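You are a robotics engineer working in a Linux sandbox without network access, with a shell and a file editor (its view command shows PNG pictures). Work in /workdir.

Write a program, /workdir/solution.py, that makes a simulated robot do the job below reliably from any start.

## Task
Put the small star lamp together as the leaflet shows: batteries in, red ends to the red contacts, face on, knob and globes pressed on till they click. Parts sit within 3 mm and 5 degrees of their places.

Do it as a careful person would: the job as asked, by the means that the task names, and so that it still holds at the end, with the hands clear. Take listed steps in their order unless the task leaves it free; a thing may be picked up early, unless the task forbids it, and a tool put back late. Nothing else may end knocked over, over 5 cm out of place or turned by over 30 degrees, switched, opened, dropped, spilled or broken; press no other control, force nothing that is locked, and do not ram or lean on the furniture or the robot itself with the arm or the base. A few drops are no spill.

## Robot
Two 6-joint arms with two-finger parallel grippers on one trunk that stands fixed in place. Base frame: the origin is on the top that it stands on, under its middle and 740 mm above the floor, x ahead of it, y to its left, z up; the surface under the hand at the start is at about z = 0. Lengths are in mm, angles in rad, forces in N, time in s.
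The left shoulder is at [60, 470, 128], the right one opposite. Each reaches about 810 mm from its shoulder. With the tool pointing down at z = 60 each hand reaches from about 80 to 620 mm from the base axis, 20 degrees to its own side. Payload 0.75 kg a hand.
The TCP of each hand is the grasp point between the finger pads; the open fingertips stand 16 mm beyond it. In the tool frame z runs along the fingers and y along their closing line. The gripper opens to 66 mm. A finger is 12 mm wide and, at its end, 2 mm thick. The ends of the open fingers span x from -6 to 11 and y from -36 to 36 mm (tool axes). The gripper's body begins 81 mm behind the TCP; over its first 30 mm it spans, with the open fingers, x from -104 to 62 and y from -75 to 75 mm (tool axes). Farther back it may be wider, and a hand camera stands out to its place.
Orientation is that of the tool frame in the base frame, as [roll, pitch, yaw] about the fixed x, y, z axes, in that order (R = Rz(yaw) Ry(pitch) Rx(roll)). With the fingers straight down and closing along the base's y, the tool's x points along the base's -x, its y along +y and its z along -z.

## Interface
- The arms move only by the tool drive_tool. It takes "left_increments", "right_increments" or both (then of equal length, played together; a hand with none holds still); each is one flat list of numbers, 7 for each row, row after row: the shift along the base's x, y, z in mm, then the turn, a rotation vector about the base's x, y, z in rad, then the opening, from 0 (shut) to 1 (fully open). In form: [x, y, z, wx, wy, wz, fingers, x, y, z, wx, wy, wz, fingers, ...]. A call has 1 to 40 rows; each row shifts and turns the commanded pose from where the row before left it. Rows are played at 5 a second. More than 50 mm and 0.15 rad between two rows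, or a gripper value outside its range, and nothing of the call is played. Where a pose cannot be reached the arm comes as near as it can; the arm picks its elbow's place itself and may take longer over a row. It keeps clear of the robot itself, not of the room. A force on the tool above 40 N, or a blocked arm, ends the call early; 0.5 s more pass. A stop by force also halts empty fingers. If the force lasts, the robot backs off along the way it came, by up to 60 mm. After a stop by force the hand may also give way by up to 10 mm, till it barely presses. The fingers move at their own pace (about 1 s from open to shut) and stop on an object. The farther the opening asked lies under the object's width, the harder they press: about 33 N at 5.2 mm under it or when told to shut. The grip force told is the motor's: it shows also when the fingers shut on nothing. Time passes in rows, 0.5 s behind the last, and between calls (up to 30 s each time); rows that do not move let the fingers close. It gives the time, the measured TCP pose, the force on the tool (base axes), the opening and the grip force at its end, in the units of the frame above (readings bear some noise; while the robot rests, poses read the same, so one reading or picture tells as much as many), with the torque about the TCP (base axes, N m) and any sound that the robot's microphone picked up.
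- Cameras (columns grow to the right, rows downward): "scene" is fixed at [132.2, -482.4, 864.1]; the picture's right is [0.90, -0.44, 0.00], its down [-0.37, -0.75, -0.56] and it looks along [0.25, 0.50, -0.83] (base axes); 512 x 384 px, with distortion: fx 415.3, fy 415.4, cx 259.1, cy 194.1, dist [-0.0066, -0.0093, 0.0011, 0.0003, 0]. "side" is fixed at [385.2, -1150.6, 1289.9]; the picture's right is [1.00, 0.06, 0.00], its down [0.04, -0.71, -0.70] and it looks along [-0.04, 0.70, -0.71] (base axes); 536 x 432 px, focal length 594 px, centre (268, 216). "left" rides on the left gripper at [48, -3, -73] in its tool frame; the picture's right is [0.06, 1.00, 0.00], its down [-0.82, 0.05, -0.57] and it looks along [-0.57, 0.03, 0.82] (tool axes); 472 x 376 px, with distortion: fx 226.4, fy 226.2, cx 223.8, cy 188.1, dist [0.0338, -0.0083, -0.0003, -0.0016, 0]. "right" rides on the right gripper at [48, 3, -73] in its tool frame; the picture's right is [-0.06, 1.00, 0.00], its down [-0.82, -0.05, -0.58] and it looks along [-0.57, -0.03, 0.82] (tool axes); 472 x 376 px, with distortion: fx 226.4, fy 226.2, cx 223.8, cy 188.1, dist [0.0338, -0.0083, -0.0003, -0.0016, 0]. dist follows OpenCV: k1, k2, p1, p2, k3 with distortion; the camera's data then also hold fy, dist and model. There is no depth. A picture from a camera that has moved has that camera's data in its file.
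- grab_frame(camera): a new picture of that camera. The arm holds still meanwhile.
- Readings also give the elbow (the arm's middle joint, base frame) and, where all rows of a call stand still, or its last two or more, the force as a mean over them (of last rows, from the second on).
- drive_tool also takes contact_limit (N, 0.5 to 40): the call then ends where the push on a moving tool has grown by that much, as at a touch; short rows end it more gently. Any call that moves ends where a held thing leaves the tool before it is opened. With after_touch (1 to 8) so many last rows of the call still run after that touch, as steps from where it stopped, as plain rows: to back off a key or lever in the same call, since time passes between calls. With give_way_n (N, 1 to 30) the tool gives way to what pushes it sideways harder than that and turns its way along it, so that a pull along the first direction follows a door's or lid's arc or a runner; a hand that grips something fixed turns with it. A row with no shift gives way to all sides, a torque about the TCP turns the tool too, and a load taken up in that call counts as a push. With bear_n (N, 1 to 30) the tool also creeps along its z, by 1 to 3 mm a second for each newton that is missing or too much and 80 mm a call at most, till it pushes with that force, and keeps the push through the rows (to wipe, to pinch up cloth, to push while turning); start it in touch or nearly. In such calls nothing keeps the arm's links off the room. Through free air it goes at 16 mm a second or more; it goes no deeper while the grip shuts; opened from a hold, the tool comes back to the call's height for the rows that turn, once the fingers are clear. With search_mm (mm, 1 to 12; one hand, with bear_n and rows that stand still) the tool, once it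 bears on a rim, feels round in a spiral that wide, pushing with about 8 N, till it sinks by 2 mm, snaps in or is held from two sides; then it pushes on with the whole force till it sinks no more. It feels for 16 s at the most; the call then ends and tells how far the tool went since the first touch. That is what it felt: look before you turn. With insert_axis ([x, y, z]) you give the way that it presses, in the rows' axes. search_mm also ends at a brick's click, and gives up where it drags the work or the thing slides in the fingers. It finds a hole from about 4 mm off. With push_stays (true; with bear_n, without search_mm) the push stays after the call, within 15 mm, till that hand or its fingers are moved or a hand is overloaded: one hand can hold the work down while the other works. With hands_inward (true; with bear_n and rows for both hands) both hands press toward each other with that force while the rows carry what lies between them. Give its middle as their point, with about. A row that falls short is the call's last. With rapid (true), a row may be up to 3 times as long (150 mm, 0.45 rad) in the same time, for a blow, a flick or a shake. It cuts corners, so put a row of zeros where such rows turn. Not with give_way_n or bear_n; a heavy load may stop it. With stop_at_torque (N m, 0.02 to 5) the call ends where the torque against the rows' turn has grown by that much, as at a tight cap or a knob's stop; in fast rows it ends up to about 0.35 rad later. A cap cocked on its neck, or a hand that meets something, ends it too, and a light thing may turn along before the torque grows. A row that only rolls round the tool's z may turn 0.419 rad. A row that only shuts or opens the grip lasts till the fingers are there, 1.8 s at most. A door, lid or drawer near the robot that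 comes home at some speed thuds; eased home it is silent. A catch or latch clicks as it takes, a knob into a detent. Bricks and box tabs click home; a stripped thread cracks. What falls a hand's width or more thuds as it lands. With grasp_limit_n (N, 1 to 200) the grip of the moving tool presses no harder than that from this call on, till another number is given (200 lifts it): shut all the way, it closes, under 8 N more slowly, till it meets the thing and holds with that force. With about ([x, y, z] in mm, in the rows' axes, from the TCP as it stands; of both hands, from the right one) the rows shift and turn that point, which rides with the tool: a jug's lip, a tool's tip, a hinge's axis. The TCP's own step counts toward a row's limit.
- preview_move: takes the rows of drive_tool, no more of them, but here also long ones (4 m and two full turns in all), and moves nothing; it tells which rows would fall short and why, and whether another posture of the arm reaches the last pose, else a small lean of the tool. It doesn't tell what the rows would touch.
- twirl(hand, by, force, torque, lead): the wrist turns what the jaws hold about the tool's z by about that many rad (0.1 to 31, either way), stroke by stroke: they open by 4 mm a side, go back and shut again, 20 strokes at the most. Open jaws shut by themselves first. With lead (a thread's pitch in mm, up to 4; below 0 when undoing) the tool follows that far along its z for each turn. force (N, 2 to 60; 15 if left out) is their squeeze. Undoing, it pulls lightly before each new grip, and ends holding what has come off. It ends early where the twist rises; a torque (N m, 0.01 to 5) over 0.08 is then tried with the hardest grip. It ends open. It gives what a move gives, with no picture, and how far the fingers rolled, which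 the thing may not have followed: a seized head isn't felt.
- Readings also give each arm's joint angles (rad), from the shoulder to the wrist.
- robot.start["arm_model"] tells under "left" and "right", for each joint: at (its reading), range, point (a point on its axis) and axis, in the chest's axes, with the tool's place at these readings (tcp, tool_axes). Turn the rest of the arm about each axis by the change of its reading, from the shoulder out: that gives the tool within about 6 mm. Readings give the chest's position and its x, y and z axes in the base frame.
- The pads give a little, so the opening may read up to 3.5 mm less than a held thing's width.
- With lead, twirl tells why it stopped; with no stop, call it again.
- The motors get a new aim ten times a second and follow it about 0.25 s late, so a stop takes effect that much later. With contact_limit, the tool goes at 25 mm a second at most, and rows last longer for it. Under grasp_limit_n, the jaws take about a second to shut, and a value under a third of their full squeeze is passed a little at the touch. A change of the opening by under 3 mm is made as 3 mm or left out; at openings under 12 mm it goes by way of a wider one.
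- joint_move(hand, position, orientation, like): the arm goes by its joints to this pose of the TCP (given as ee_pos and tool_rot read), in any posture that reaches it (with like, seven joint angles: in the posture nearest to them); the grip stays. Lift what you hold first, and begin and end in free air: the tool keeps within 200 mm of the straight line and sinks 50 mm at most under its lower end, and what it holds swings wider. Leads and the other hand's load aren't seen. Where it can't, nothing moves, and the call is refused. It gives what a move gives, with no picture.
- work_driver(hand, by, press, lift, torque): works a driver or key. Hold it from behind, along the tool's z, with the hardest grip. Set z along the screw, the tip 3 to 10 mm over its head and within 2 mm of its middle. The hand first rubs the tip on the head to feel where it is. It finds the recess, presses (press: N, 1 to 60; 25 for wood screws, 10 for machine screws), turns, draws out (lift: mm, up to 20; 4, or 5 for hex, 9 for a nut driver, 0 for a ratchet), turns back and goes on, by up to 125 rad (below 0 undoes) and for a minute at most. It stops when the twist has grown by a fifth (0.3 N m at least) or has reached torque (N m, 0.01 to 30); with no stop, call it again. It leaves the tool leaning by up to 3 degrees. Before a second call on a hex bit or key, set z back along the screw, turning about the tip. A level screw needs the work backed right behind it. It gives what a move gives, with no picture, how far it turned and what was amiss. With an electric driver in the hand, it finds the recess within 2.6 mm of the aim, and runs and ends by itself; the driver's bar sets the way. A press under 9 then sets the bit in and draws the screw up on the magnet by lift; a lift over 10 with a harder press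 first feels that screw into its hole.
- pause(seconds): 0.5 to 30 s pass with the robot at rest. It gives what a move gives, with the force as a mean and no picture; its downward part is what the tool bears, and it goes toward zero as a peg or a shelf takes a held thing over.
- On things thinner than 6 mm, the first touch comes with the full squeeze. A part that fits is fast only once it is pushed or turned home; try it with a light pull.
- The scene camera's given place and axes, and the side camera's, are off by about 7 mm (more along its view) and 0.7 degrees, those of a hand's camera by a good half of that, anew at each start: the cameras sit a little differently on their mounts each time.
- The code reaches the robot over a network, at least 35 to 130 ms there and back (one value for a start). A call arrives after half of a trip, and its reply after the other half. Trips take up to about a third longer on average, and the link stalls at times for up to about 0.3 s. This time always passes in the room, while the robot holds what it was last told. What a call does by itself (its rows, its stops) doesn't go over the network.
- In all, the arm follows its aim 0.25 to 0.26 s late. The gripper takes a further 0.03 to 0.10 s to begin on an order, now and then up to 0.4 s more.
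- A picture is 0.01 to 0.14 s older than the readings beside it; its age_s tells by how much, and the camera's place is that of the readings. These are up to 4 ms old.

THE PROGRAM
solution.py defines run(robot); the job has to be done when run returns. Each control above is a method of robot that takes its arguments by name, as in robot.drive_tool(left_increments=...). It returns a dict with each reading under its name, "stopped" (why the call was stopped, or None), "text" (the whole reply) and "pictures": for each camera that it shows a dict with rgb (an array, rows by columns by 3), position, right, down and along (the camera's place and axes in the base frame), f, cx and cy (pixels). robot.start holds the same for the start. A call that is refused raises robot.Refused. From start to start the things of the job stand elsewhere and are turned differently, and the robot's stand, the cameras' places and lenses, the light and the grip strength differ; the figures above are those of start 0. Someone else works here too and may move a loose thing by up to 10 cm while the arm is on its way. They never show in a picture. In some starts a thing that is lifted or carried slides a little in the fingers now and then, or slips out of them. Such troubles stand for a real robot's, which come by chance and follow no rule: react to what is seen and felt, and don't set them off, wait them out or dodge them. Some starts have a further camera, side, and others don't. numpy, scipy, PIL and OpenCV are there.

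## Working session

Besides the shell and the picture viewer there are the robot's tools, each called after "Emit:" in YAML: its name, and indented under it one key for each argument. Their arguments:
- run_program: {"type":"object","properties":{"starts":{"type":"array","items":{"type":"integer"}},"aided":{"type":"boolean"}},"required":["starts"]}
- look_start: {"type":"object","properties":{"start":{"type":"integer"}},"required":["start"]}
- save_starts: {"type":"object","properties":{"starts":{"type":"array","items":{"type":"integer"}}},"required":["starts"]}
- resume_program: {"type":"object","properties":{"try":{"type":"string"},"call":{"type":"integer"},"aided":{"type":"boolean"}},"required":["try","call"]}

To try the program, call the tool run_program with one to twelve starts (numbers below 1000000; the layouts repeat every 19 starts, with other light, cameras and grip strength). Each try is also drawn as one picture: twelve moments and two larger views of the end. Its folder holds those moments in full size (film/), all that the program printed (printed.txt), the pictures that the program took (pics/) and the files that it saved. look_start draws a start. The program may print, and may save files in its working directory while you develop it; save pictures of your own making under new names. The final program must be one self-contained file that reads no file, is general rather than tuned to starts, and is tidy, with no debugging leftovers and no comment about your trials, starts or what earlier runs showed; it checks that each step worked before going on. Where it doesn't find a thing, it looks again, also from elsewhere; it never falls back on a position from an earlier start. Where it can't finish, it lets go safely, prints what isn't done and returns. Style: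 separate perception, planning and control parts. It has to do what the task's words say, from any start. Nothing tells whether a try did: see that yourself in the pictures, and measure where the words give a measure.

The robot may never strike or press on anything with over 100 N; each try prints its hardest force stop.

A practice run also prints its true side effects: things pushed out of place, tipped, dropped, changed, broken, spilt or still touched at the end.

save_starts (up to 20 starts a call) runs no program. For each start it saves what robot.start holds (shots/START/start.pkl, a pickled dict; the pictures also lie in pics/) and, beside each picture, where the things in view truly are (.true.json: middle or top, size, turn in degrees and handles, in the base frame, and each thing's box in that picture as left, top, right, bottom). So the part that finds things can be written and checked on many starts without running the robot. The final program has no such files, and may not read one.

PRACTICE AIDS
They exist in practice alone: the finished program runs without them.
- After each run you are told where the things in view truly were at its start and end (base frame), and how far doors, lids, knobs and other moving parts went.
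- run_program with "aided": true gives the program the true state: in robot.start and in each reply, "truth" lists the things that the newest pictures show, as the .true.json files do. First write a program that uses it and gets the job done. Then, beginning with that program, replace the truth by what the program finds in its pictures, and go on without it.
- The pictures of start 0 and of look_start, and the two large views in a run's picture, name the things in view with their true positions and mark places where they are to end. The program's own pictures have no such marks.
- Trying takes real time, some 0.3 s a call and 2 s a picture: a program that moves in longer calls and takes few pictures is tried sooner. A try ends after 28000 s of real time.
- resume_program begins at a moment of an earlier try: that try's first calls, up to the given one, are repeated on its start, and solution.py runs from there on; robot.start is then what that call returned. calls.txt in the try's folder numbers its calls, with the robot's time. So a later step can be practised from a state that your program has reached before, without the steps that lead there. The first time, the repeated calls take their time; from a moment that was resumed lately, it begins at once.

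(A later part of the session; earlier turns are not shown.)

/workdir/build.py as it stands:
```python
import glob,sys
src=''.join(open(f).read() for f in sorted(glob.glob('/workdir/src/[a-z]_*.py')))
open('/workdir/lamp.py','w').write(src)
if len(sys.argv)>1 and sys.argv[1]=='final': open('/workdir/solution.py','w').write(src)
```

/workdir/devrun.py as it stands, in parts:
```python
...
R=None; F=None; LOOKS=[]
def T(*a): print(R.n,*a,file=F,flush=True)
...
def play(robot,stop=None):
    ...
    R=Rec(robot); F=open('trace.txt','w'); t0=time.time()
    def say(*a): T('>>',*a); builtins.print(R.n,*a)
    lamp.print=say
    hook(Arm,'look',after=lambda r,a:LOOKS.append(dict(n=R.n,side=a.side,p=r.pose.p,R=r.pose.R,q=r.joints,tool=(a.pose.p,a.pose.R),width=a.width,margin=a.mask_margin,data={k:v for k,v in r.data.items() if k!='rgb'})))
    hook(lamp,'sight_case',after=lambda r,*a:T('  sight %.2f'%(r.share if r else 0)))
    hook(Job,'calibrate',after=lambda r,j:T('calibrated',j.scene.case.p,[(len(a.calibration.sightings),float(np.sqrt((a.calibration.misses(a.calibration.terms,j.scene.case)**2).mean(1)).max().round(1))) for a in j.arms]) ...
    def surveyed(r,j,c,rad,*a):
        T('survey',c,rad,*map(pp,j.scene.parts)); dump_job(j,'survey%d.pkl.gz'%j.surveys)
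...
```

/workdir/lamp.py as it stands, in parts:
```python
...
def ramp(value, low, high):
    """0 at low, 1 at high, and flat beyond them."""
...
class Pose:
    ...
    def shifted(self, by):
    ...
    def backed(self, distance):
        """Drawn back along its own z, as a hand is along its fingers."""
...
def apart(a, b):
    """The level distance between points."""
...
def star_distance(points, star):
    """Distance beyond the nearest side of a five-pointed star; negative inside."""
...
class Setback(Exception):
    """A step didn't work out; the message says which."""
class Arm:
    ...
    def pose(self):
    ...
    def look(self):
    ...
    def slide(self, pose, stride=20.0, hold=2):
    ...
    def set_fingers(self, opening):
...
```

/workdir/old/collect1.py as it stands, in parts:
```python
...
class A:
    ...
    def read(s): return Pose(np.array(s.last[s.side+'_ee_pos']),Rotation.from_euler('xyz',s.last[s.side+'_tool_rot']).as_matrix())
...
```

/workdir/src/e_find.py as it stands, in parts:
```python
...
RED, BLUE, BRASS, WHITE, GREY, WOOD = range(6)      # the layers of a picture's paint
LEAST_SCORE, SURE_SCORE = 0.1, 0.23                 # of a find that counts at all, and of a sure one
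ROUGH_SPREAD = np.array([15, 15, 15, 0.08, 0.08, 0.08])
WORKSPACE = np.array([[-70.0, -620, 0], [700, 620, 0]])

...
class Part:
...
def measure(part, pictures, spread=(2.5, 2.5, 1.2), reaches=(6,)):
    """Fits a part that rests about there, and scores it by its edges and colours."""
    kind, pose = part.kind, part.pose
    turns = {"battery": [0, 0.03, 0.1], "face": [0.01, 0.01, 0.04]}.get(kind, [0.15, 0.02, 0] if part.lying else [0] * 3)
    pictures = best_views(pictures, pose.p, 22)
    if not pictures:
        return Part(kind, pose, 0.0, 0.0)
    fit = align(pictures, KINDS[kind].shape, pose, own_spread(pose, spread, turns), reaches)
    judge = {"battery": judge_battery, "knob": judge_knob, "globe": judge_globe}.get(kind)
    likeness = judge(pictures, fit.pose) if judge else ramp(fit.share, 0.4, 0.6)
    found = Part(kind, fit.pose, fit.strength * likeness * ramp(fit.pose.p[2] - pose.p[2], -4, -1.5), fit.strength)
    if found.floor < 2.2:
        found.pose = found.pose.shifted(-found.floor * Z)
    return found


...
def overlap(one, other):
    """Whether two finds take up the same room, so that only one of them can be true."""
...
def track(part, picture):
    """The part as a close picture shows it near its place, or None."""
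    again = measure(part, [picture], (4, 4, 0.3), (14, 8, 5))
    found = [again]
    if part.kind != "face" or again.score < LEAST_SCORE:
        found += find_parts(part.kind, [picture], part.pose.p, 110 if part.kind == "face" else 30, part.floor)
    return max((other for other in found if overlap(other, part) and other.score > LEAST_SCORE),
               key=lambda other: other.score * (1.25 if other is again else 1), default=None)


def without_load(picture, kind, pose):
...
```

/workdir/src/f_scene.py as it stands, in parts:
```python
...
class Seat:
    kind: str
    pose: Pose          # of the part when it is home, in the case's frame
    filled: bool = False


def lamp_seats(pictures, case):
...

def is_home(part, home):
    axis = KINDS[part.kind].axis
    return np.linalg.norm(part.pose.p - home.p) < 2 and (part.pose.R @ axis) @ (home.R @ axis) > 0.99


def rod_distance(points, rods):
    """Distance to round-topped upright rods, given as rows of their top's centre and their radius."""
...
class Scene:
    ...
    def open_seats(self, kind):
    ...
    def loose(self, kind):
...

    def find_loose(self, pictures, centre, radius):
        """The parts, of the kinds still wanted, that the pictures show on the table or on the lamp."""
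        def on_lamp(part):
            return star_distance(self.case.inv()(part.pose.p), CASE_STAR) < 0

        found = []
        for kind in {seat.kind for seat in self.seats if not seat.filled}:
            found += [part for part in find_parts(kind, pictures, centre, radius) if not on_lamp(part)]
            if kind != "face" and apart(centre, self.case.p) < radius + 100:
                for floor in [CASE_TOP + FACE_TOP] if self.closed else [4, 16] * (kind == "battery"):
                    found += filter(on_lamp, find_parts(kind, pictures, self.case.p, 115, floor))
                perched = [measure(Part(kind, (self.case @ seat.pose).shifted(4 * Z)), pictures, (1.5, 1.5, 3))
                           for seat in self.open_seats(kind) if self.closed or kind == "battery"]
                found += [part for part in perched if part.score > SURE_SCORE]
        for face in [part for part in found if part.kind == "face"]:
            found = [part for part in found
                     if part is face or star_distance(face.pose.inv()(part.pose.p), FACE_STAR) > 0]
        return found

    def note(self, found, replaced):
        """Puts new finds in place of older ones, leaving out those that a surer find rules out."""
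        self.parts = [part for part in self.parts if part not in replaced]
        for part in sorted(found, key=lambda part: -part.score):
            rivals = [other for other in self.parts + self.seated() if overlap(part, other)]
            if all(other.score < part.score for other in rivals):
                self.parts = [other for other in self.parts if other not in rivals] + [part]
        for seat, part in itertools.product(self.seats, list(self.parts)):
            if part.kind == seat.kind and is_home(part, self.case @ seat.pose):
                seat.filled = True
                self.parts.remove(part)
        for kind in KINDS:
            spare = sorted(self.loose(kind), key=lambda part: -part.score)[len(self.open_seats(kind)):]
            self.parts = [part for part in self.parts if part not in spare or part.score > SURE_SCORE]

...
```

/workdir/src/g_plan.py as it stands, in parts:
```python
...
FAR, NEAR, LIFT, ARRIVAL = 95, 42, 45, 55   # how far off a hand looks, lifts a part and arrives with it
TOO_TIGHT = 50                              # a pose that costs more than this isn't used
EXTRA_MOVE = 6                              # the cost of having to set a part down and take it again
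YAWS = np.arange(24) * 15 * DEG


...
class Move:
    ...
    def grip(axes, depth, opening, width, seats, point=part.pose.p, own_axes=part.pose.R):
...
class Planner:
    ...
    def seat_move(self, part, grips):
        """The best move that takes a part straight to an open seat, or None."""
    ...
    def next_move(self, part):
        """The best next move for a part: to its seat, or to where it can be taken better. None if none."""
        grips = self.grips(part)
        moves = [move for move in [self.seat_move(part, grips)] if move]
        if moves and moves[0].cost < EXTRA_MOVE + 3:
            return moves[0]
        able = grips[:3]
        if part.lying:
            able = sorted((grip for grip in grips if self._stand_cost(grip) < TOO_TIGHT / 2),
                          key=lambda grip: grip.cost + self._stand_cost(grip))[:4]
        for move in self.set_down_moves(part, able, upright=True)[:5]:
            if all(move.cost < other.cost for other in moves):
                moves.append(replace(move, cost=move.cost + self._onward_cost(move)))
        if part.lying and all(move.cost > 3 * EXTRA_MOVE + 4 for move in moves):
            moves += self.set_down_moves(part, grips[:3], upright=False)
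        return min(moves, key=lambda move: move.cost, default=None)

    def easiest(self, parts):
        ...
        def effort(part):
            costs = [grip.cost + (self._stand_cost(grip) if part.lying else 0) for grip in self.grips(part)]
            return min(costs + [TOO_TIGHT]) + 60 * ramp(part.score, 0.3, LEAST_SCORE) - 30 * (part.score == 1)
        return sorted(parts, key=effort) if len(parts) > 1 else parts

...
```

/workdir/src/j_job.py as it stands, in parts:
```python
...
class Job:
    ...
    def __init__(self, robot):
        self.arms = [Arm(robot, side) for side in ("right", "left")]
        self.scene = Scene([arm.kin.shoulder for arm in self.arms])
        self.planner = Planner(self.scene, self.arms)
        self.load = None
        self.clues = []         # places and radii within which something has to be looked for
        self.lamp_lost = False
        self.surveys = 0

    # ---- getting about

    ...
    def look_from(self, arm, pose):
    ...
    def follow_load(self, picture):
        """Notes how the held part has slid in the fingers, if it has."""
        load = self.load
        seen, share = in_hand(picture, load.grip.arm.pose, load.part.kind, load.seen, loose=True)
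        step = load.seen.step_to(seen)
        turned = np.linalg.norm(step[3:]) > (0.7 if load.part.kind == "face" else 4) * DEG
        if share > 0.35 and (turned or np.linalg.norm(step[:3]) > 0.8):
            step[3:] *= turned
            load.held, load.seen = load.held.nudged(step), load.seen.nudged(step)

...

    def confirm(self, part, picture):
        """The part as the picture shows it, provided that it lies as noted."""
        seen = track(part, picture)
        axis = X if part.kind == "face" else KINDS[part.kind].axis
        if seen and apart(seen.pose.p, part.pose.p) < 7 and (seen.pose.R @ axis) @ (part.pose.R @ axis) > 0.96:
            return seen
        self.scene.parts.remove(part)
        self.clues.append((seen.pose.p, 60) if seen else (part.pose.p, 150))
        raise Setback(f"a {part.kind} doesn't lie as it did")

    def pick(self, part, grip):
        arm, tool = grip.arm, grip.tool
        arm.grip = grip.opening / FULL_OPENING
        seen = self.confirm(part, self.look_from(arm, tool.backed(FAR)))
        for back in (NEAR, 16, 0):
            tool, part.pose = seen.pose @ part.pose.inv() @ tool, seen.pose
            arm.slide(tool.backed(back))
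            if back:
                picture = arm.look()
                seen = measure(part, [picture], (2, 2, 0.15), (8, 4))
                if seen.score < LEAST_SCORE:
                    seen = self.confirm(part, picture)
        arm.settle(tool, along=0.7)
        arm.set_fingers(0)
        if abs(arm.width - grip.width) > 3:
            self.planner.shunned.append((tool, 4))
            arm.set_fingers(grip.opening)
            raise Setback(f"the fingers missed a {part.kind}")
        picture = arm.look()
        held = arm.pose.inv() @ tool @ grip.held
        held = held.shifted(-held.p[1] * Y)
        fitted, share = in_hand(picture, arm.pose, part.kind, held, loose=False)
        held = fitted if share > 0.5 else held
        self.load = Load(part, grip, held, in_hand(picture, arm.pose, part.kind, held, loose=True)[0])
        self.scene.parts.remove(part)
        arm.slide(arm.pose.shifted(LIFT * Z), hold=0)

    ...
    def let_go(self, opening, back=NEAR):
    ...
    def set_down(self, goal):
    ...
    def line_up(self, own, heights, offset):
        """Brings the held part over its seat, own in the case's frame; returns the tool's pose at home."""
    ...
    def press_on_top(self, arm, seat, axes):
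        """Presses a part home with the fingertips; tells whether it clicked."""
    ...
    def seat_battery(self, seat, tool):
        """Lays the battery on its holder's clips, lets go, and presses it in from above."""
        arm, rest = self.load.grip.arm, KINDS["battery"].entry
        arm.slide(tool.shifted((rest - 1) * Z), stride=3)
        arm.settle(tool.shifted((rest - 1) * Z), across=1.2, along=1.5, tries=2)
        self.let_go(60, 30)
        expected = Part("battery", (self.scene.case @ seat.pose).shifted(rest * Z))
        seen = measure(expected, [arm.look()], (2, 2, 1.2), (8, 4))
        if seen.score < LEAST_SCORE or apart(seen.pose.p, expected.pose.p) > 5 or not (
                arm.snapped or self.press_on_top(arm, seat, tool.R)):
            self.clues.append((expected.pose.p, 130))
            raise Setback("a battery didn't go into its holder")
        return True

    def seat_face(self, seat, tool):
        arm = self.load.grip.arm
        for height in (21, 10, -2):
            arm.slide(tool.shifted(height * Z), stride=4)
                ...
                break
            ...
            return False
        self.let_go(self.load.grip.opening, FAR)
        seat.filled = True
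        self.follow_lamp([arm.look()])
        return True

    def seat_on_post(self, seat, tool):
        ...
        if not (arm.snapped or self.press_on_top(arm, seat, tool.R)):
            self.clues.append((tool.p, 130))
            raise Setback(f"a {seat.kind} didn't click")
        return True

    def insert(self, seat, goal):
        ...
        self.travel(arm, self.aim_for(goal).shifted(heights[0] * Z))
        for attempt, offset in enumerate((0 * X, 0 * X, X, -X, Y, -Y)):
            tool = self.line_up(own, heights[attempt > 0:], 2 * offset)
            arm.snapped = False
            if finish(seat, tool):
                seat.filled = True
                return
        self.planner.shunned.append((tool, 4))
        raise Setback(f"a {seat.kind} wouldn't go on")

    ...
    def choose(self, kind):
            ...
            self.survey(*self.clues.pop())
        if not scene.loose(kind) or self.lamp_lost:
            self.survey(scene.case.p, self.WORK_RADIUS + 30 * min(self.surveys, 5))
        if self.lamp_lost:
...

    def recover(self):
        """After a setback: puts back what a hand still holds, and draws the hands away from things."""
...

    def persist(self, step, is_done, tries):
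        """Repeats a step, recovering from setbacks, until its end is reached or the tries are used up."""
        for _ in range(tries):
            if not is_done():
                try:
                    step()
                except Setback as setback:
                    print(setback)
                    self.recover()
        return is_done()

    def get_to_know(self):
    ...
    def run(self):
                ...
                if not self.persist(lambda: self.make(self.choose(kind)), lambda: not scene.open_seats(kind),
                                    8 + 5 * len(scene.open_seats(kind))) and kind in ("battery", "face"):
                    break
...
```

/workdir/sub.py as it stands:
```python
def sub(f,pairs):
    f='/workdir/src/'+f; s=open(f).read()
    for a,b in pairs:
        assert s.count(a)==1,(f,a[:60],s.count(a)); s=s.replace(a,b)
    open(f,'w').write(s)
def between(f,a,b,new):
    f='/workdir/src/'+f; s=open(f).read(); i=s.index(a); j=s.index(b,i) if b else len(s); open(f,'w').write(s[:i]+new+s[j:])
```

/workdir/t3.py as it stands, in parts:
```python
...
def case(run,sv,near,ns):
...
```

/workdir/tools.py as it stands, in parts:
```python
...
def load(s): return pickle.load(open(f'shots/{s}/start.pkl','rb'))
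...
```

```bash
cd /workdir && python3 - <<'E'
from sub import *
sub('e_find.py',[
('''    found = Part(kind, fit.pose, fit.strength * likeness * ramp(fit.pose.p[2] - pose.p[2], -4, -1.5), fit.strength)
''','''    outline = fit.strength * ramp(fit.count / len(pictures), 6, 16) * ramp(fit.pose.p[2] - pose.p[2], -4, -1.5)
    found = Part(kind, fit.pose, outline * likeness, outline)
'''),
('''LEAST_SCORE, SURE_SCORE = 0.1, 0.23                 # of a find that counts at all, and of a sure one
''','''LEAST_SCORE, SURE_SCORE = 0.1, 0.23                 # of a find that counts at all, and of a sure one
CLEAR_OUTLINE = 0.35                                # enough to tell that a part is still in its place
'''),
('''    return max((other for other in found if overlap(other, part) and other.score > LEAST_SCORE),
               key=lambda other: other.score * (1.25 if other is again else 1), default=None)
''','''    return max((other for other in found if overlap(other, part) and other.score > LEAST_SCORE),
               key=lambda other: other.score * (1.25 if other is again else 1),
               default=again if again.outline > CLEAR_OUTLINE and part.score > SURE_SCORE else None)
'''),
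])
sub('f_scene.py',[
('''    filled: bool = False
''','''    filled: bool = False
    failures: int = 0
'''),
('''def is_home(part, home):
    axis = KINDS[part.kind].axis
    return np.linalg.norm(part.pose.p - home.p) < 2 and (part.pose.R @ axis) @ (home.R @ axis) > 0.99


''',''),
('''    def find_loose(self, pictures, centre, radius):
        """The parts, of the kinds still wanted, that the pictures show on the table or on the lamp."""
        def on_lamp(part):
            return star_distance(self.case.inv()(part.pose.p), CASE_STAR) < 0

        found = []
''','''    def on_lamp(self, part):
        return star_distance(self.case.inv()(part.pose.p), CASE_STAR) < 0

    def find_loose(self, pictures, centre, radius):
        """The parts, of the kinds still wanted, that the pictures show on the table or on the lamp."""
        found = []
'''),
('if not on_lamp(part)]','if not self.on_lamp(part)]'),
('filter(on_lamp, ','filter(self.on_lamp, '),
('''                perched = [measure(Part(kind, (self.case @ seat.pose).shifted(4 * Z)), pictures, (1.5, 1.5, 3))
                           for seat in self.open_seats(kind) if self.closed or kind == "battery"]
''','''                perched = [measure(Part(kind, (self.case @ seat.pose).shifted(height * Z)), pictures, (1.5, 1.5, 2))
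                           for seat in self.open_seats(kind) for height in (1, 6) if self.closed or kind == "battery"]
'''),
('''        for seat, part in itertools.product(self.seats, list(self.parts)):
            if part.kind == seat.kind and is_home(part, self.case @ seat.pose):
                seat.filled = True
                self.parts.remove(part)
''',''),
])
sub('g_plan.py',[
('''        moves = [move for move in [self.seat_move(part, grips)] if move]
''','''        crooked = part.kind != "face" and self.scene.on_lamp(part)      # it comes straight on the table
        moves = [move for move in [self.seat_move(part, grips)] if move and not crooked]
'''),
('''            return min(costs + [TOO_TIGHT]) + 60 * ramp(part.score, 0.3, LEAST_SCORE) - 30 * (part.score == 1)
''','''            failures = sum(apart(pose.p, part.pose.p) < 25 for pose, penalty in self.shunned if penalty < TOO_TIGHT)
            return (min(costs + [TOO_TIGHT]) + 10 * failures + 60 * ramp(part.score, 0.3, LEAST_SCORE)
                    - 30 * (part.score == 1))
'''),
('''EXTRA_MOVE = 6                              # the cost of having to set a part down and take it again
''','''EXTRA_MOVE = 6                              # the cost of having to set a part down and take it again
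FAILED = 7                                  # what a pose costs more each time that it hasn't worked
'''),
])
sub('j_job.py',[
('''        self.lamp_lost = False
        self.surveys = 0
''','''        self.lamp_lost = False
        self.surveys = 0
        self.awaited = None     # the seat from which a click would come now
'''),
('''    def confirm(self, part, picture):
''','''    def confirm(self, part, grip, picture):
'''),
('''        self.scene.parts.remove(part)
        self.clues.append((seen.pose.p, 60) if seen else (part.pose.p, 150))
''','''        self.scene.parts.remove(part)
        self.planner.shunned.append((grip.tool, FAILED))
        self.clues.append((seen.pose.p, 60) if seen else (part.pose.p, 150))
'''),
('self.confirm(part, self.look_from(','self.confirm(part, grip, self.look_from('),
('''                if seen.score < LEAST_SCORE:
                    seen = self.confirm(part, picture)
''','''                if seen.score < LEAST_SCORE and seen.outline < CLEAR_OUTLINE:
                    seen = self.confirm(part, grip, picture)
'''),
('''            self.planner.shunned.append((tool, 4))
            arm.set_fingers(grip.opening)
''','''            self.planner.shunned.append((tool, FAILED))
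            self.scene.parts.remove(part)
            self.clues.append((part.pose.p, 100))
            arm.set_fingers(grip.opening)
'''),
('''        self.let_go(60, 30)
        expected = Part("battery", (self.scene.case @ seat.pose).shifted(rest * Z))
        seen = measure(expected, [arm.look()], (2, 2, 1.2), (8, 4))
        if seen.score < LEAST_SCORE or apart(seen.pose.p, expected.pose.p) > 5 or not (
                arm.snapped or self.press_on_top(arm, seat, tool.R)):
            self.clues.append((expected.pose.p, 130))
            raise Setback("a battery didn't go into its holder")
        return True
''','''        self.let_go(60, 30)
        expected = Part("battery", (self.scene.case @ seat.pose).shifted(rest * Z))
        seen = measure(expected, [arm.look()], (2, 2, 1.2), (8, 4))
        lies_right = seen.score > LEAST_SCORE and apart(seen.pose.p, expected.pose.p) < 5
        if not (arm.snapped or lies_right and self.press_on_top(arm, seat, tool.R)):
            self.clues.append((expected.pose.p, 130))
            raise Setback("a battery didn't go into its holder")
        return True
'''),
('''        self.let_go(self.load.grip.opening, FAR)
        seat.filled = True
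''','''        seat.filled = True
        self.let_go(self.load.grip.opening, FAR)
'''),
('''            self.clues.append((tool.p, 130))
            raise Setback(f"a {seat.kind} didn't click")
''','''            self.planner.shunned.append((tool, FAILED))
            self.scene.parts.append(Part(seat.kind, (self.scene.case @ seat.pose).shifted(Z)))
            raise Setback(f"a {seat.kind} didn't click")
'''),
('''        for attempt, offset in enumerate((0 * X, 0 * X, X, -X, Y, -Y)):
            tool = self.line_up(own, heights[attempt > 0:], 2 * offset)
            arm.snapped = False
            if finish(seat, tool):
                seat.filled = True
                return
        self.planner.shunned.append((tool, 4))
''','''        for attempt, offset in enumerate((0 * X, X, -X, Y, -Y) if seat.failures % 2 else (0 * X, 0 * X)):
            tool = self.line_up(own, heights[attempt > 0:], 2 * offset)
            arm.snapped, self.awaited = False, seat
            if finish(seat, tool):
                seat.filled, self.awaited = True, None
                return
        seat.failures += 1
        self.planner.shunned.append((tool, FAILED))
'''),
('''        if not scene.loose(kind) or self.lamp_lost:
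''','''        if self.lamp_lost or not any(part.score > SURE_SCORE for part in scene.loose(kind)):
'''),
('''        load = self.load
        if load and abs(load.grip.arm.width - load.grip.width) < 4:
''','''        load, seat, self.awaited = self.load, self.awaited, None
        if seat and seat.kind != "face" and any(arm.snapped for arm in self.arms):
            seat.filled = True
            if load:
                self.let_go(load.grip.opening)
        elif load and abs(load.grip.arm.width - load.grip.width) < 4:
'''),
('''        for _ in range(tries):
            if not is_done():
                try:
                    step()
                except Setback as setback:
                    print(setback)
                    self.recover()
        return is_done()
''','''        in_a_row = 0
        while tries and in_a_row < 8 and not is_done():
            tries, in_a_row = tries - 1, in_a_row + 1
            try:
                step()
                in_a_row = 0
            except Setback as setback:
                print(setback)
                self.recover()
        return is_done()
'''),
('8 + 5 * len(scene.open_seats(kind))','10 + 7 * len(scene.open_seats(kind))'),
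])
E
grep -n "snapped" src/*.py
```

```text
src/i_arm.py:28:        self.snapped = False        # whether a click has been heard since this was cleared
src/i_arm.py:68:        self.snapped |= any(sound in str(reply.get("heard")) for sound in ("snap", "click"))
src/i_arm.py:168:            if self.snapped or self.force[2] > 31 or (force >= trial and self.pose.p[2] > home + 4.5):
src/j_job.py:240:        return arm.snapped
src/j_job.py:251:        if not (arm.snapped or lies_right and self.press_on_top(arm, seat, tool.R)):
src/j_job.py:275:        if arm.press(tool.p[2], 15) > 4.5 and not arm.snapped:
src/j_job.py:278:        if not (arm.snapped or self.press_on_top(arm, seat, tool.R)):
src/j_job.py:291:            arm.snapped, self.awaited = False, seat
src/j_job.py:350:        if seat and seat.kind != "face" and any(arm.snapped for arm in self.arms):
```

```bash
cd /workdir && python3 - <<'E'
from sub import *
between('j_job.py','    def recover(self):','    def persist(','''    def keep_what_clicked(self):
        (seat, arm), self.awaited = self.awaited or (None, None), None
        if seat and seat.kind != "face" and arm.snapped:
            seat.filled = True
            if self.load:
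                self.let_go(self.load.grip.opening)

    def put_back(self):
        load = self.load
        if load and abs(load.grip.arm.width - load.grip.width) < 4:
            load.grip.arm.slide(load.grip.arm.pose.shifted(30 * Z))
            self.set_down(load.part.pose)
            self.clues.append((load.part.pose.p, 60))

    def draw_back(self):
        load, self.load = self.load, None
        if load:
            self.clues.append((load.grip.arm.pose.p, 190))
            load.grip.arm.set_fingers(load.grip.opening)
        for arm in self.arms:
            if arm.pose.p[2] < 90:
                arm.slide(arm.pose.backed(30))

    def recover(self):
        """After a setback: frees the hands and takes them away from things."""
        for step in (self.keep_what_clicked, self.put_back, self.draw_back):
            try:
                step()
            except Setback as setback:
                print(setback)

''')
sub('j_job.py',[('self.awaited = False, seat','self.awaited = False, (seat, arm)'),
('# the seat from which a click would come now','# the seat and the arm from which a click would come now')])
E
python3 build.py; cat s8.py; python3 s8.py 017 2>&1 | tail -30
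```

```text
from rv import *
import sys
KN={'battery':'battery','dimmer knob':'knob','lamp globe':'globe'}
def report(tag,sc,TH):
    T=[t for t in TH if t['name'] in KN]; out=[]
    for p in sc.parts:
        d=min([apart(t['centre'],p.pose.p) for t in T if KN[t['name']]==p.kind] or [0])
        out.append('%s%.2f'%(p.kind[0].upper() if p.kind=='globe' and not p.lying else p.kind[0],p.score)+('' if d<22 else '@%d,%d,%d'%tuple(p.pose.p)))
    print(tag,len(sc.parts),*out)
def layout(s):
    TH=[]; on=False
    for l in open('layouts.txt'):
        if not l.startswith(' '): on=int(l.split()[0])==s%19
        elif on: TH.append(dict(name=l.split('[')[0].strip(),centre=eval('['+l.split('[')[1].split(']')[0]+']')))
    return TH
if __name__=='__main__':
    for run in sys.argv[1:]:
        job,P=survey_pics(run); sc=job.scene; sc.parts=[]; t0=time.time(); sc.note(sc.find_loose(P,sc.case.p,450),[])
        report(run+' %.0fs'%(time.time()-t0),sc,layout(int(folder(run).split('start')[1])))
017 17s 10 g0.58 g0.58 f0.56 g0.55 g0.53 g0.53 g0.50 b0.48 b0.39 k0.34
```

```bash
cd /workdir && ls -d runs/*/survey1.pkl.gz | cut -d/ -f2 | tr '\n' ' '; R=$(ls -d runs/01[5-7]*/survey1.pkl.gz | cut -d/ -f2); echo $R | xargs -n 4 -P 2 python3 s8.py 2>&1 | tail -40
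```

```text
014_start0 016_start1 016_start12 016_start16 016_start5 016_start7 016_start9 017_start1 017_start2 017_start3 017_start5 017_start7 017_start8 016_start7 22s 10 f0.60 g0.49 g0.48 g0.46 g0.44 b0.37 g0.35 b0.30 k0.26 g0.24
016_start9 21s 10 f0.64 g0.59 g0.53 g0.52 g0.50 g0.46 b0.35 b0.30 k0.29 g0.23
017_start1 17s 10 g0.58 g0.58 f0.56 g0.55 g0.53 g0.53 g0.50 b0.48 b0.39 k0.34
017_start2 18s 10 f0.63 g0.52 g0.47 G0.43 g0.38 b0.37 g0.37 b0.34 k0.32 g0.32
016_start1 21s 10 g0.59 f0.57 g0.56 g0.55 g0.54 g0.53 g0.53 b0.43 k0.37 b0.33
016_start12 23s 10 f0.68 b0.50 g0.50 g0.47 g0.42 g0.41 g0.40 g0.39 b0.34 k0.33
016_start16 29s 10 g0.62 g0.59 f0.56 g0.55 g0.50 b0.49 b0.45 g0.45 g0.39 k0.33
016_start5 20s 10 f0.69 g0.51 g0.50 g0.49 g0.46 g0.38 b0.37 g0.36 b0.35 k0.27
017_start3 19s 10 f0.59 g0.58 g0.56 g0.51 g0.49 g0.48 g0.46 b0.37 b0.37 k0.34
017_start5 16s 10 f0.68 g0.52 g0.49 g0.44 g0.44 g0.39 b0.39 b0.34 g0.34 k0.28
017_start7 23s 10 f0.63 g0.48 g0.48 g0.47 g0.46 b0.42 g0.35 b0.32 k0.25 g0.22
017_start8 21s 10 f0.63 g0.47 g0.44 g0.41 g0.40 g0.38 b0.37 g0.35 b0.32 k0.20
```

```bash
cd /workdir && python3 - <<'E'
s=open('devrun.py').read()
s=s.replace("""    def say(*a): T('>>',*a); builtins.print(R.n,*a)
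""","""    said=[]
    def say(*a):
        T('>>',*a); t=' '.join(map(str,a))
        if said.count(t)<2: builtins.print(R.n,t)
        said.append(t)
""")
open('devrun.py','w').write(s)
E
cat solution.py
```

```text
import sys; sys.path.insert(0,'/workdir')
import devrun
def run(robot): devrun.play(robot)
```

Emit:
run_program:
  starts: [23,25,28,29,30,31,32]

```text
start 23: the program ran to its end; ended at 936 s after 615 calls; force stops 0; side effects: none; picture: runs/018_start23/film.png
truly, at the start (base frame, mm): star face plate middle [303.0, 268.0, 10.0], turned -177.0 degrees; battery middle [254.0, -263.0, 7.0], turned 175.0 degrees; battery middle [274.0, -213.0, 7.0], turned 8.0 degrees; lamp globe middle [130.0, -188.0, 13.0], turned -94.0 degrees; lamp globe middle [196.0, -259.0, 13.0], turned 175.0 degrees; lamp globe middle [319.0, -311.0, 13.0], turned -67.0 degrees; lamp globe middle [469.0, -184.0, 13.0], turned -20.0 degrees; lamp globe middle [100.0, -263.0, 13.0], turned -134.0 degrees; lamp globe middle [344.0, -226.0, 13.0], turned -180.0 degrees; dimmer knob middle [548.0, -248.0, 7.0], turned -72.0 degrees; star lamp case middle [315.0, -30.0, 29.0], turned -90.0 degrees; cinnamon tin middle [308.0, -385.0, 43.0], turned -124.0 degrees; cloves tin middle [228.0, -385.0, 43.0], turned -56.0 degrees; poppy seeds tin middle [388.0, -385.0, 43.0], turned -107.0 degrees; battery card middle [426.0, -255.0, 6.0], turned -90.0 degrees; leaflet middle [619.0, 2.0, 133.0], turned -86.0 degrees
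truly, at the end (base frame, mm): star face plate middle [315.0, -33.0, 40.0], turned -92.0 degrees; battery middle [281.0, -32.0, 17.0], turned -90.0 degrees; battery middle [323.0, -33.0, 17.0], turned -90.0 degrees; lamp globe middle [302.0, -33.0, 68.0], turned 75.0 degrees; lamp globe middle [325.0, -105.0, 68.0], turned 85.0 degrees; lamp globe middle [240.0, -76.0, 68.0], turned 90.0 degrees; lamp globe middle [378.0, -34.0, 68.0], turned 88.0 degrees; lamp globe middle [241.0, 13.0, 68.0], turned 119.0 degrees; lamp globe middle [327.0, 39.0, 68.0], turned -122.0 degrees; dimmer knob middle [259.0, -32.0, 45.0], turned 51.0 degrees; mace tin middle [308.0, -465.0, 43.0], turned -90.0 degrees; cinnamon tin middle [308.0, -385.0, 43.0], turned -124.0 degrees; thyme tin middle [388.0, -465.0, 43.0], turned -73.0 degrees; poppy seeds tin middle [388.0, -385.0, 43.0], turned -107.0 degrees; salt mill head middle [323.0, 455.0, 20.0], turned 90.0 degrees; paprika tin middle [228.0, -465.0, 43.0], turned -107.0 degrees
615 the lamp is together
calls 615 pics 153 cpu 102 real 694 MB 418

start 25: the program ran to its end; ended at 1054 s after 676 calls; force stops 0; side effects: none; picture: runs/018_start25/film.png
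truly, at the start (base frame, mm): star face plate middle [314.0, 252.0, 10.0], turned 2.0 degrees; battery middle [455.0, -279.0, 7.0], turned 175.0 degrees; battery middle [517.0, -336.0, 7.0], turned 97.0 degrees; lamp globe middle [140.0, -185.0, 13.0], turned 147.0 degrees; lamp globe middle [262.0, -294.0, 13.0], turned 112.0 degrees; lamp globe middle [256.0, -199.0, 13.0], turned 95.0 degrees; lamp globe middle [111.0, -252.0, 13.0], turned 32.0 degrees; lamp globe middle [341.0, -242.0, 13.0], turned -138.0 degrees; lamp globe middle [541.0, -273.0, 13.0], turned -151.0 degrees; dimmer knob middle [195.0, -179.0, 7.0], turned 62.0 degrees; pepper mill barrel middle [358.0, 540.0, 46.0], turned 90.0 degrees; salt mill head middle [323.0, 455.0, 20.0], turned 90.0 degrees; knurled top nut middle [283.0, 545.0, 9.0], turned 90.0 degrees; mill spindle middle [373.0, 675.0, 79.0], turned -90.0 degrees; drive plate middle [218.0, 475.0, 6.0], turned 90.0 degrees; salt grinding ring middle [218.0, 550.0, 7.0], turned 90.0 degrees
truly, at the end (base frame, mm): star face plate middle [313.0, -38.0, 40.0], turned -89.0 degrees; battery middle [279.0, -38.0, 17.0], turned -88.0 degrees; battery middle [321.0, -37.0, 17.0], turned -89.0 degrees; lamp globe middle [322.0, 35.0, 68.0], turned 60.0 degrees; lamp globe middle [376.0, -36.0, 68.0], turned -119.0 degrees; lamp globe middle [325.0, -109.0, 68.0], turned -118.0 degrees; lamp globe middle [238.0, 6.0, 68.0], turned -43.0 degrees; lamp globe middle [300.0, -37.0, 68.0], turned -115.0 degrees; lamp globe middle [239.0, -83.0, 68.0], turned -58.0 degrees; dimmer knob middle [257.0, -38.0, 45.0], turned 62.0 degrees; mace tin middle [308.0, -465.0, 43.0], turned -90.0 degrees; cinnamon tin middle [308.0, -385.0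, 43.0], turned -124.0 degrees; thyme tin middle [388.0, -465.0, 43.0], turned -73.0 degrees; poppy seeds tin middle [388.0, -385.0, 43.0], turned -107.0 degrees; paprika tin middle [228.0, -465.0, 43.0], turned -107.0 degrees; salt mill head middle [323.0, 455.0, 20.0], turned 90.0 degrees
367 a globe wouldn't go on
503 a globe doesn't lie as it did
676 the lamp is together
calls 676 pics 163 cpu 109 real 776 MB 417

start 28: the program ran to its end; ended at 1128 s after 722 calls; force stops 0; side effects: none; picture: runs/018_start28/film.png
truly, at the start (base frame, mm): star face plate middle [280.0, 347.0, 10.0], turned -180.0 degrees; battery middle [254.0, -86.0, 7.0], turned -5.0 degrees; battery middle [455.0, -73.0, 7.0], turned 90.0 degrees; lamp globe middle [133.0, -95.0, 13.0], turned 157.0 degrees; lamp globe middle [102.0, -231.0, 13.0], turned -167.0 degrees; lamp globe middle [212.0, -191.0, 13.0], turned 19.0 degrees; lamp globe middle [76.0, -99.0, 13.0], turned -71.0 degrees; lamp globe middle [459.0, -274.0, 13.0], turned -29.0 degrees; lamp globe middle [342.0, -182.0, 13.0], turned -22.0 degrees; dimmer knob middle [494.0, -80.0, 7.0], turned -25.0 degrees; star lamp case middle [315.0, 70.0, 29.0], turned -90.0 degrees; cinnamon tin middle [308.0, -285.0, 43.0], turned -124.0 degrees; poppy seeds tin middle [388.0, -285.0, 43.0], turned -107.0 degrees; cloves tin middle [228.0, -285.0, 43.0], turned -56.0 degrees; battery card middle [426.0, -155.0, 6.0], turned -90.0 degrees; mace tin middle [308.0, -365.0, 43.0], turned -90.0 degrees
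truly, at the end (base frame, mm): star face plate middle [313.0, 67.0, 40.0], turned -87.0 degrees; battery middle [280.0, 66.0, 18.0], turned -87.0 degrees; battery middle [322.0, 68.0, 17.0], turned -89.0 degrees; lamp globe middle [242.0, 20.0, 68.0], turned -42.0 degrees; lamp globe middle [301.0, 67.0, 68.0], turned -26.0 degrees; lamp globe middle [321.0, 141.0, 68.0], turned -133.0 degrees; lamp globe middle [328.0, -4.0, 68.0], turned -86.0 degrees; lamp globe middle [377.0, 71.0, 68.0], turned -148.0 degrees; lamp globe middle [238.0, 109.0, 68.0], turned -114.0 degrees; dimmer knob middle [258.0, 65.0, 45.0], turned 5.0 degrees; mace tin middle [308.0, -365.0, 43.0], turned -90.0 degrees; thyme tin middle [388.0, -365.0, 43.0], turned -73.0 degrees; paprika tin middle [228.0, -365.0, 43.0], turned -107.0 degrees; short divider middle [395.0, -514.0, 27.0], turned -90.0 degrees; cinnamon tin middle [308.0, -285.0, 43.0], turned -124.0 degrees; short divider middle [433.0, -514.0, 27.0], turned -90.0 degrees
540 a globe doesn't lie as it did
577 a globe doesn't lie as it did
722 the lamp is together
calls 722 pics 180 cpu 118 real 771 MB 413

start 29: the program ran to its end; ended at 1014 s after 648 calls; force stops 0; side effects: none; picture: runs/018_start29/film.png
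truly, at the start (base frame, mm): star face plate middle [291.0, 266.0, 10.0], turned -1.0 degrees; battery middle [218.0, -302.0, 7.0], turned 77.0 degrees; battery middle [465.0, -175.0, 7.0], turned -102.0 degrees; lamp globe middle [96.0, -180.0, 13.0], turned -135.0 degrees; lamp globe middle [62.0, -236.0, 13.0], turned -116.0 degrees; lamp globe middle [249.0, -208.0, 13.0], turned 93.0 degrees; lamp globe middle [344.0, -222.0, 13.0], turned 62.0 degrees; lamp globe middle [176.0, -184.0, 13.0], turned -85.0 degrees; lamp globe middle [494.0, -334.0, 13.0], turned 137.0 degrees; dimmer knob middle [554.0, -219.0, 7.0], turned 107.0 degrees; star lamp case middle [315.0, -30.0, 29.0], turned -90.0 degrees; cinnamon tin middle [308.0, -385.0, 43.0], turned -124.0 degrees; poppy seeds tin middle [388.0, -385.0, 43.0], turned -107.0 degrees; cloves tin middle [228.0, -385.0, 43.0], turned -56.0 degrees; mace tin middle [308.0, -465.0, 43.0], turned -90.0 degrees; thyme tin middle [388.0, -465.0, 43.0], turned -73.0 degrees
truly, at the end (base frame, mm): star face plate middle [312.0, -38.0, 40.0], turned -92.0 degrees; battery middle [278.0, -37.0, 17.0], turned -93.0 degrees; battery middle [320.0, -39.0, 17.0], turned -93.0 degrees; lamp globe middle [299.0, -38.0, 68.0], turned 87.0 degrees; lamp globe middle [239.0, 9.0, 68.0], turned 13.0 degrees; lamp globe middle [236.0, -81.0, 68.0], turned -76.0 degrees; lamp globe middle [375.0, -40.0, 68.0], turned 60.0 degrees; lamp globe middle [320.0, -111.0, 68.0], turned -137.0 degrees; lamp globe middle [325.0, 33.0, 68.0], turned 161.0 degrees; dimmer knob middle [256.0, -37.0, 45.0], turned -17.0 degrees; mace tin middle [308.0, -465.0, 43.0], turned -90.0 degrees; cinnamon tin middle [308.0, -385.0, 43.0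], turned -124.0 degrees; thyme tin middle [388.0, -465.0, 43.0], turned -73.0 degrees; poppy seeds tin middle [388.0, -385.0, 43.0], turned -107.0 degrees; salt mill head middle [323.0, 455.0, 20.0], turned 90.0 degrees; pepper mill barrel middle [358.0, 540.0, 46.0], turned 90.0 degrees
387 a globe has turned in the fingers
648 the lamp is together
calls 648 pics 161 cpu 108 real 733 MB 417

start 30: the program ran to its end; ended at 1255 s after 804 calls; force stops 0; side effects: none; picture: runs/018_start30/film.png
truly, at the start (base frame, mm): star face plate middle [341.0, 259.0, 10.0], turned 84.0 degrees; battery middle [99.0, -253.0, 7.0], turned 83.0 degrees; battery middle [332.0, -320.0, 7.0], turned -1.0 degrees; lamp globe middle [257.0, -307.0, 13.0], turned -92.0 degrees; lamp globe middle [287.0, -195.0, 13.0], turned 16.0 degrees; lamp globe middle [413.0, -182.0, 13.0], turned -89.0 degrees; lamp globe middle [537.0, -284.0, 13.0], turned -44.0 degrees; lamp globe middle [468.0, -183.0, 13.0], turned 62.0 degrees; lamp globe middle [318.0, -260.0, 13.0], turned -139.0 degrees; dimmer knob middle [144.0, -192.0, 7.0], turned -75.0 degrees; thyme tin middle [388.0, -465.0, 43.0], turned -73.0 degrees; star lamp case middle [315.0, -30.0, 29.0], turned -90.0 degrees; poppy seeds tin middle [388.0, -385.0, 43.0], turned -107.0 degrees; mace tin middle [308.0, -465.0, 43.0], turned -90.0 degrees; cinnamon tin middle [308.0, -385.0, 43.0], turned -124.0 degrees; paprika tin middle [228.0, -465.0, 43.0], turned -107.0 degrees
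truly, at the end (base frame, mm): star face plate middle [313.0, -39.0, 40.0], turned -90.0 degrees; battery middle [322.0, -39.0, 17.0], turned -89.0 degrees; battery middle [280.0, -39.0, 17.0], turned -90.0 degrees; lamp globe middle [324.0, 33.0, 68.0], turned 91.0 degrees; lamp globe middle [377.0, -38.0, 68.0], turned 106.0 degrees; lamp globe middle [325.0, -111.0, 68.0], turned 90.0 degrees; lamp globe middle [240.0, -85.0, 68.0], turned 117.0 degrees; lamp globe middle [239.0, 5.0, 68.0], turned 109.0 degrees; lamp globe middle [301.0, -39.0, 68.0], turned 159.0 degrees; dimmer knob middle [258.0, -40.0, 45.0], turned -13.0 degrees; mace tin middle [308.0, -465.0, 43.0], turned -90.0 degrees; cinnamon tin middle [308.0, -385.0, 43.0], turned -124.0 degrees; thyme tin middle [388.0, -465.0, 43.0], turned -73.0 degrees; poppy seeds tin middle [388.0, -385.0, 43.0], turned -107.0 degrees; salt mill head middle [323.0, 455.0, 20.0], turned 90.0 degrees; pepper mill barrel middle [358.0, 540.0, 46.0], turned 90.0 degrees
225 a knob doesn't lie as it did
324 a globe doesn't lie as it did
423 a globe wouldn't go on
527 a globe doesn't lie as it did
577 a globe has turned in the fingers
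804 the lamp is together
calls 804 pics 195 cpu 131 real 914 MB 418

start 31: the program ran to its end; ended at 894 s after 587 calls; force stops 0; side effects: none; picture: runs/018_start31/film.png
truly, at the start (base frame, mm): star face plate middle [234.0, 239.0, 10.0], turned -71.0 degrees; battery middle [562.0, -269.0, 7.0], turned 148.0 degrees; battery middle [113.0, -230.0, 7.0], turned 127.0 degrees; lamp globe middle [85.0, -337.0, 13.0], turned -180.0 degrees; lamp globe middle [184.0, -271.0, 13.0], turned 44.0 degrees; lamp globe middle [317.0, -320.0, 13.0], turned -173.0 degrees; lamp globe middle [247.0, -277.0, 13.0], turned 115.0 degrees; lamp globe middle [200.0, -192.0, 13.0], turned -95.0 degrees; lamp globe middle [461.0, -336.0, 13.0], turned -55.0 degrees; dimmer knob middle [346.0, -216.0, 7.0], turned 106.0 degrees; mace tin middle [308.0, -465.0, 43.0], turned -90.0 degrees; pepper mill barrel middle [358.0, 540.0, 46.0], turned 90.0 degrees; paprika tin middle [228.0, -465.0, 43.0], turned -107.0 degrees; thyme tin middle [388.0, -465.0, 43.0], turned -73.0 degrees; cinnamon tin middle [308.0, -385.0, 43.0], turned -124.0 degrees; salt mill head middle [323.0, 455.0, 20.0], turned 90.0 degrees
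truly, at the end (base frame, mm): star face plate middle [314.0, -39.0, 40.0], turned -89.0 degrees; battery middle [321.0, -38.0, 17.0], turned -88.0 degrees; battery middle [279.0, -39.0, 17.0], turned -89.0 degrees; lamp globe middle [238.0, 4.0, 68.0], turned 107.0 degrees; lamp globe middle [322.0, 34.0, 68.0], turned 152.0 degrees; lamp globe middle [300.0, -39.0, 68.0], turned -43.0 degrees; lamp globe middle [376.0, -37.0, 68.0], turned 95.0 degrees; lamp globe middle [325.0, -110.0, 68.0], turned 109.0 degrees; lamp globe middle [240.0, -85.0, 68.0], turned 92.0 degrees; dimmer knob middle [257.0, -40.0, 45.0], turned 137.0 degrees; cinnamon tin middle [308.0, -385.0, 43.0], turned -124.0 degrees; mace tin middle [308.0, -465.0, 43.0], turned -90.0 degrees; poppy seeds tin middle [388.0, -385.0, 43.0], turned -107.0 degrees; thyme tin middle [388.0, -465.0, 43.0], turned -73.0 degrees; salt mill head middle [323.0, 455.0, 20.0], turned 90.0 degrees; pepper mill barrel middle [358.0, 540.0, 46.0], turned 90.0 degrees
587 the lamp is together
calls 587 pics 147 cpu 104 real 679 MB 416

start 32: the program ran to its end; ended at 972 s after 662 calls; force stops 0; side effects: none; picture: runs/018_start32/film.png
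truly, at the start (base frame, mm): star face plate middle [211.0, 254.0, 10.0], turned 176.0 degrees; battery middle [603.0, -249.0, 7.0], turned -162.0 degrees; battery middle [528.0, -248.0, 7.0], turned 33.0 degrees; lamp globe middle [190.0, -199.0, 13.0], turned 16.0 degrees; lamp globe middle [42.0, -209.0, 13.0], turned 26.0 degrees; lamp globe middle [322.0, -215.0, 13.0], turned 160.0 degrees; lamp globe middle [248.0, -221.0, 13.0], turned 72.0 degrees; lamp globe middle [299.0, -298.0, 13.0], turned 107.0 degrees; lamp globe middle [127.0, -264.0, 13.0], turned 10.0 degrees; dimmer knob middle [141.0, -220.0, 7.0], turned -171.0 degrees; pepper mill barrel middle [358.0, 540.0, 46.0], turned 90.0 degrees; salt mill head middle [323.0, 455.0, 20.0], turned 90.0 degrees; knurled top nut middle [283.0, 545.0, 9.0], turned 90.0 degrees; mill spindle middle [373.0, 675.0, 79.0], turned -90.0 degrees; drive plate middle [218.0, 475.0, 6.0], turned 90.0 degrees; salt grinding ring middle [218.0, 550.0, 7.0], turned 90.0 degrees
truly, at the end (base frame, mm): star face plate middle [314.0, -36.0, 40.0], turned -91.0 degrees; battery middle [280.0, -36.0, 17.0], turned -90.0 degrees; lamp globe middle [324.0, -108.0, 68.0], turned 59.0 degrees; lamp globe middle [240.0, 10.0, 68.0], turned 119.0 degrees; lamp globe middle [377.0, -37.0, 68.0], turned 104.0 degrees; lamp globe middle [301.0, -36.0, 68.0], turned 106.0 degrees; lamp globe middle [239.0, -80.0, 68.0], turned -31.0 degrees; lamp globe middle [325.0, 36.0, 68.0], turned -46.0 degrees; dimmer knob middle [258.0, -35.0, 45.0], turned 173.0 degrees; mace tin middle [308.0, -465.0, 43.0], turned -90.0 degrees; cinnamon tin middle [308.0, -385.0, 43.0], turned -124.0 degrees; thyme tin middle [388.0, -465.0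, 43.0], turned -73.0 degrees; poppy seeds tin middle [388.0, -385.0, 43.0], turned -107.0 degrees; paprika tin middle [228.0, -465.0, 43.0], turned -107.0 degrees; salt mill head middle [323.0, 455.0, 20.0], turned 90.0 degrees; cloves tin middle [228.0, -385.0, 43.0], turned -56.0 degrees
662 the lamp is together
calls 662 pics 157 cpu 106 real 724 MB 416
```

```bash
cd /workdir && cat > ctx.sh <<'E'
#!/bin/bash
# ctx.sh run from to
awk -v a=$2 -v b=$3 '$1>=a && $1<=b' runs/$1/trace.txt | grep -v "hand loose\|lamp \[\|measure\|sight" | cut -c1-${4:-170}
E
chmod +x ctx.sh; ./ctx.sh 018_start28 95 200 | grep -v settle; echo; ./ctx.sh 018_start28 530 590| grep -v settle; echo; ./ctx.sh 018_start25 335 400| grep -v settle; echo;  ./ctx.sh 018_start29 370 420| grep -v settle
```

```text
95 survey [302.6  69.5   0. ] 450 f(281,358,-0.1 0.65) g(99,-227,13.9 L 0.63) g(132,-91,13.9 L 0.56) g(455,-278,13.9 L 0.56) g(339,-186,13.9 L 0.55) g(210,-194,13.9 L 0.4
98 MOVE b(253,-86,7.0 0.37) left -96/12 o66 c0.2 -> SEAT [281.6  69.5  17. ] 179/0 c0.5
100   track b(251,-86,7.0 0.40) [-1.7  0.4  0. ]
108   fingers 0 49.0
109   hand tight [ 1.6 -0.9 17.2] [-1.  -0.9 -0.1] [-2.5  0.  -0.9] 1.00
128   ! drive_tool None snap 
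129   press above 0.5 True
134 MOVE b(454,-74,7.0 0.26) right -179/0 o66 c0.3 -> put [100.  90.   7.] 44/0 c9.8
136   track b(452,-75,7.0 0.38) [-1.4 -0.9  0. ]
143   fingers 0 48.7
144   hand tight [ 4.1  0.8 15.6] [0.4 0.8 0. ] [-0.1  0.  -0. ] 0.76
156 MOVE b(98,89,7.0 1.00) left 44/0 o66 c0.2 -> SEAT [323.7  69.5  17. ] 0/0 c0.3
158   track b(98,90,7.0 0.48) [-0.   0.2  0. ]
164   fingers 0 49.0
165   hand tight [ 4.9  1.  13.8] [0.1 1.  0. ] [-0.9  0.  -0.6] 0.94
187   ! drive_tool None snap 
188   press above -0.4 True
191 MOVE f(281,358,-0.1 0.65) left -105/0 o40 c0.1 -> SEAT [302.6  69.1  30. ] -15/0 c0.2
195   track f(281,358,0.0 0.66) [-0.1  0.1  0.1]

538 MOVE g(131,-59,20.2 1.00) left -45/0 o44 c0.1 -> SEAT [238.5 107.6  71.2] -58/0 c0.1
540   track g(132,-60,13.9 L 0.21) [ 1.8 -0.4 -6.3]
540 >> a globe doesn't lie as it did
549 survey [132.8 -60.2  13.9] 60 g(210,-194,13.9 L 0.47) g(131,-59,20.7 L 0.41)
551 MOVE g(131,-59,20.7 L 0.41) right -131/35 o42 c5.2 -> put [130.  -60.   20.2] 134/41 c16.3
555   track g(131,-59,20.6 L 0.30) [ 0.3  0.2 -0.2]
561   fingers 0 25.9
562   hand tight [ 2.8 -0.   9.8] [ 0. -0. -0.] [-0. -0.  0.] 1.00
575 MOVE g(129,-60,20.2 1.00) left -14/0 o44 c0.1 -> SEAT [238.5 107.6  71.2] -58/0 c0.1
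577   track g(124,-63,13.9 L 0.55) [-5.3 -3.2 -6.3]
577 >> a globe doesn't lie as it did
585 survey [124.5 -63.9  13.9] 60 g(210,-194,13.9 L 0.47) g(124,-64,13.9 L 0.68)
587 MOVE g(124,-64,13.9 L 0.68) right 143/42 o42 c2.6 -> put [130.  -90.   20.2] -136/35 c13.2
589   track g(123,-64,13.9 L 0.54) [-0.4  0.   0. ]

336 MOVE g(249,-210,20.2 1.00) right 59/0 o44 c0.0 -> SEAT [239.4   8.2  71.2] 76/0 c0.0
338   track g(248,-210,20.2 0.39) [-0.7  0.1  0. ]
345   fingers 0 25.8
346   hand tight [ 3.4 -0.  10.1] [-0.3 -0.  -0. ] [0. 0. 0.] 0.61
359   press above 8.4 False
367   press above 8.8 False
367 >> a globe wouldn't go on
381 survey [ 248.9 -210.7   20.2] 60 g(268,-290,13.9 L 0.58) g(542,-265,13.9 L 0.58) g(144,-181,13.9 L 0.56) g(116,-253,13.9 L 0.46) g(253,-214,13.9 L 0.23)
383 MOVE g(542,-265,13.9 L 0.58) right -60/42 o42 c9.3 -> put [ 190.  -270.    20.2] 48/35 c20.2
385   track g(542,-265,13.9 L 0.20) [-0.9  0.8  0. ]
393   fingers 0 26.0
394   hand tight [ 3.   0.  10.2] [-0.1  0.   0.2] [-0. -0. -0.] 0.94

374 MOVE g(190,-209,20.2 1.00) right 59/0 o44 c0.0 -> SEAT [ 320.8 -110.9   71.2] 43/0 c0.0
376   track g(189,-209,20.2 0.43) [-0.4 -0.3  0. ]
382   fingers 0 25.8
383   hand tight [ 1.7 -0.1  8.9] [-0.2 -0.1 -0. ] [0. 0. 0.] 0.68
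387 >> a globe has turned in the fingers
401 survey [ 189.5 -209.7   20.2] 60 g(91,-178,13.9 L 0.59) g(492,-336,13.9 L 0.58) g(55,-235,13.9 L 0.26) g(188,-210,20.2 0.42)
403 MOVE g(188,-210,20.2 0.42) right 59/0 o44 c0.0 -> SEAT [ 319.2 -111.7   71.2] 42/0 c0.0
405   track g(188,-210,20.2 0.44) [ 0.2 -0.3  0. ]
412   fingers 0 25.8
413   hand tight [ 3.9  0.1 11.5] [ 0.4  0.1 -0. ] [-0.  0. -0.] 0.71
```

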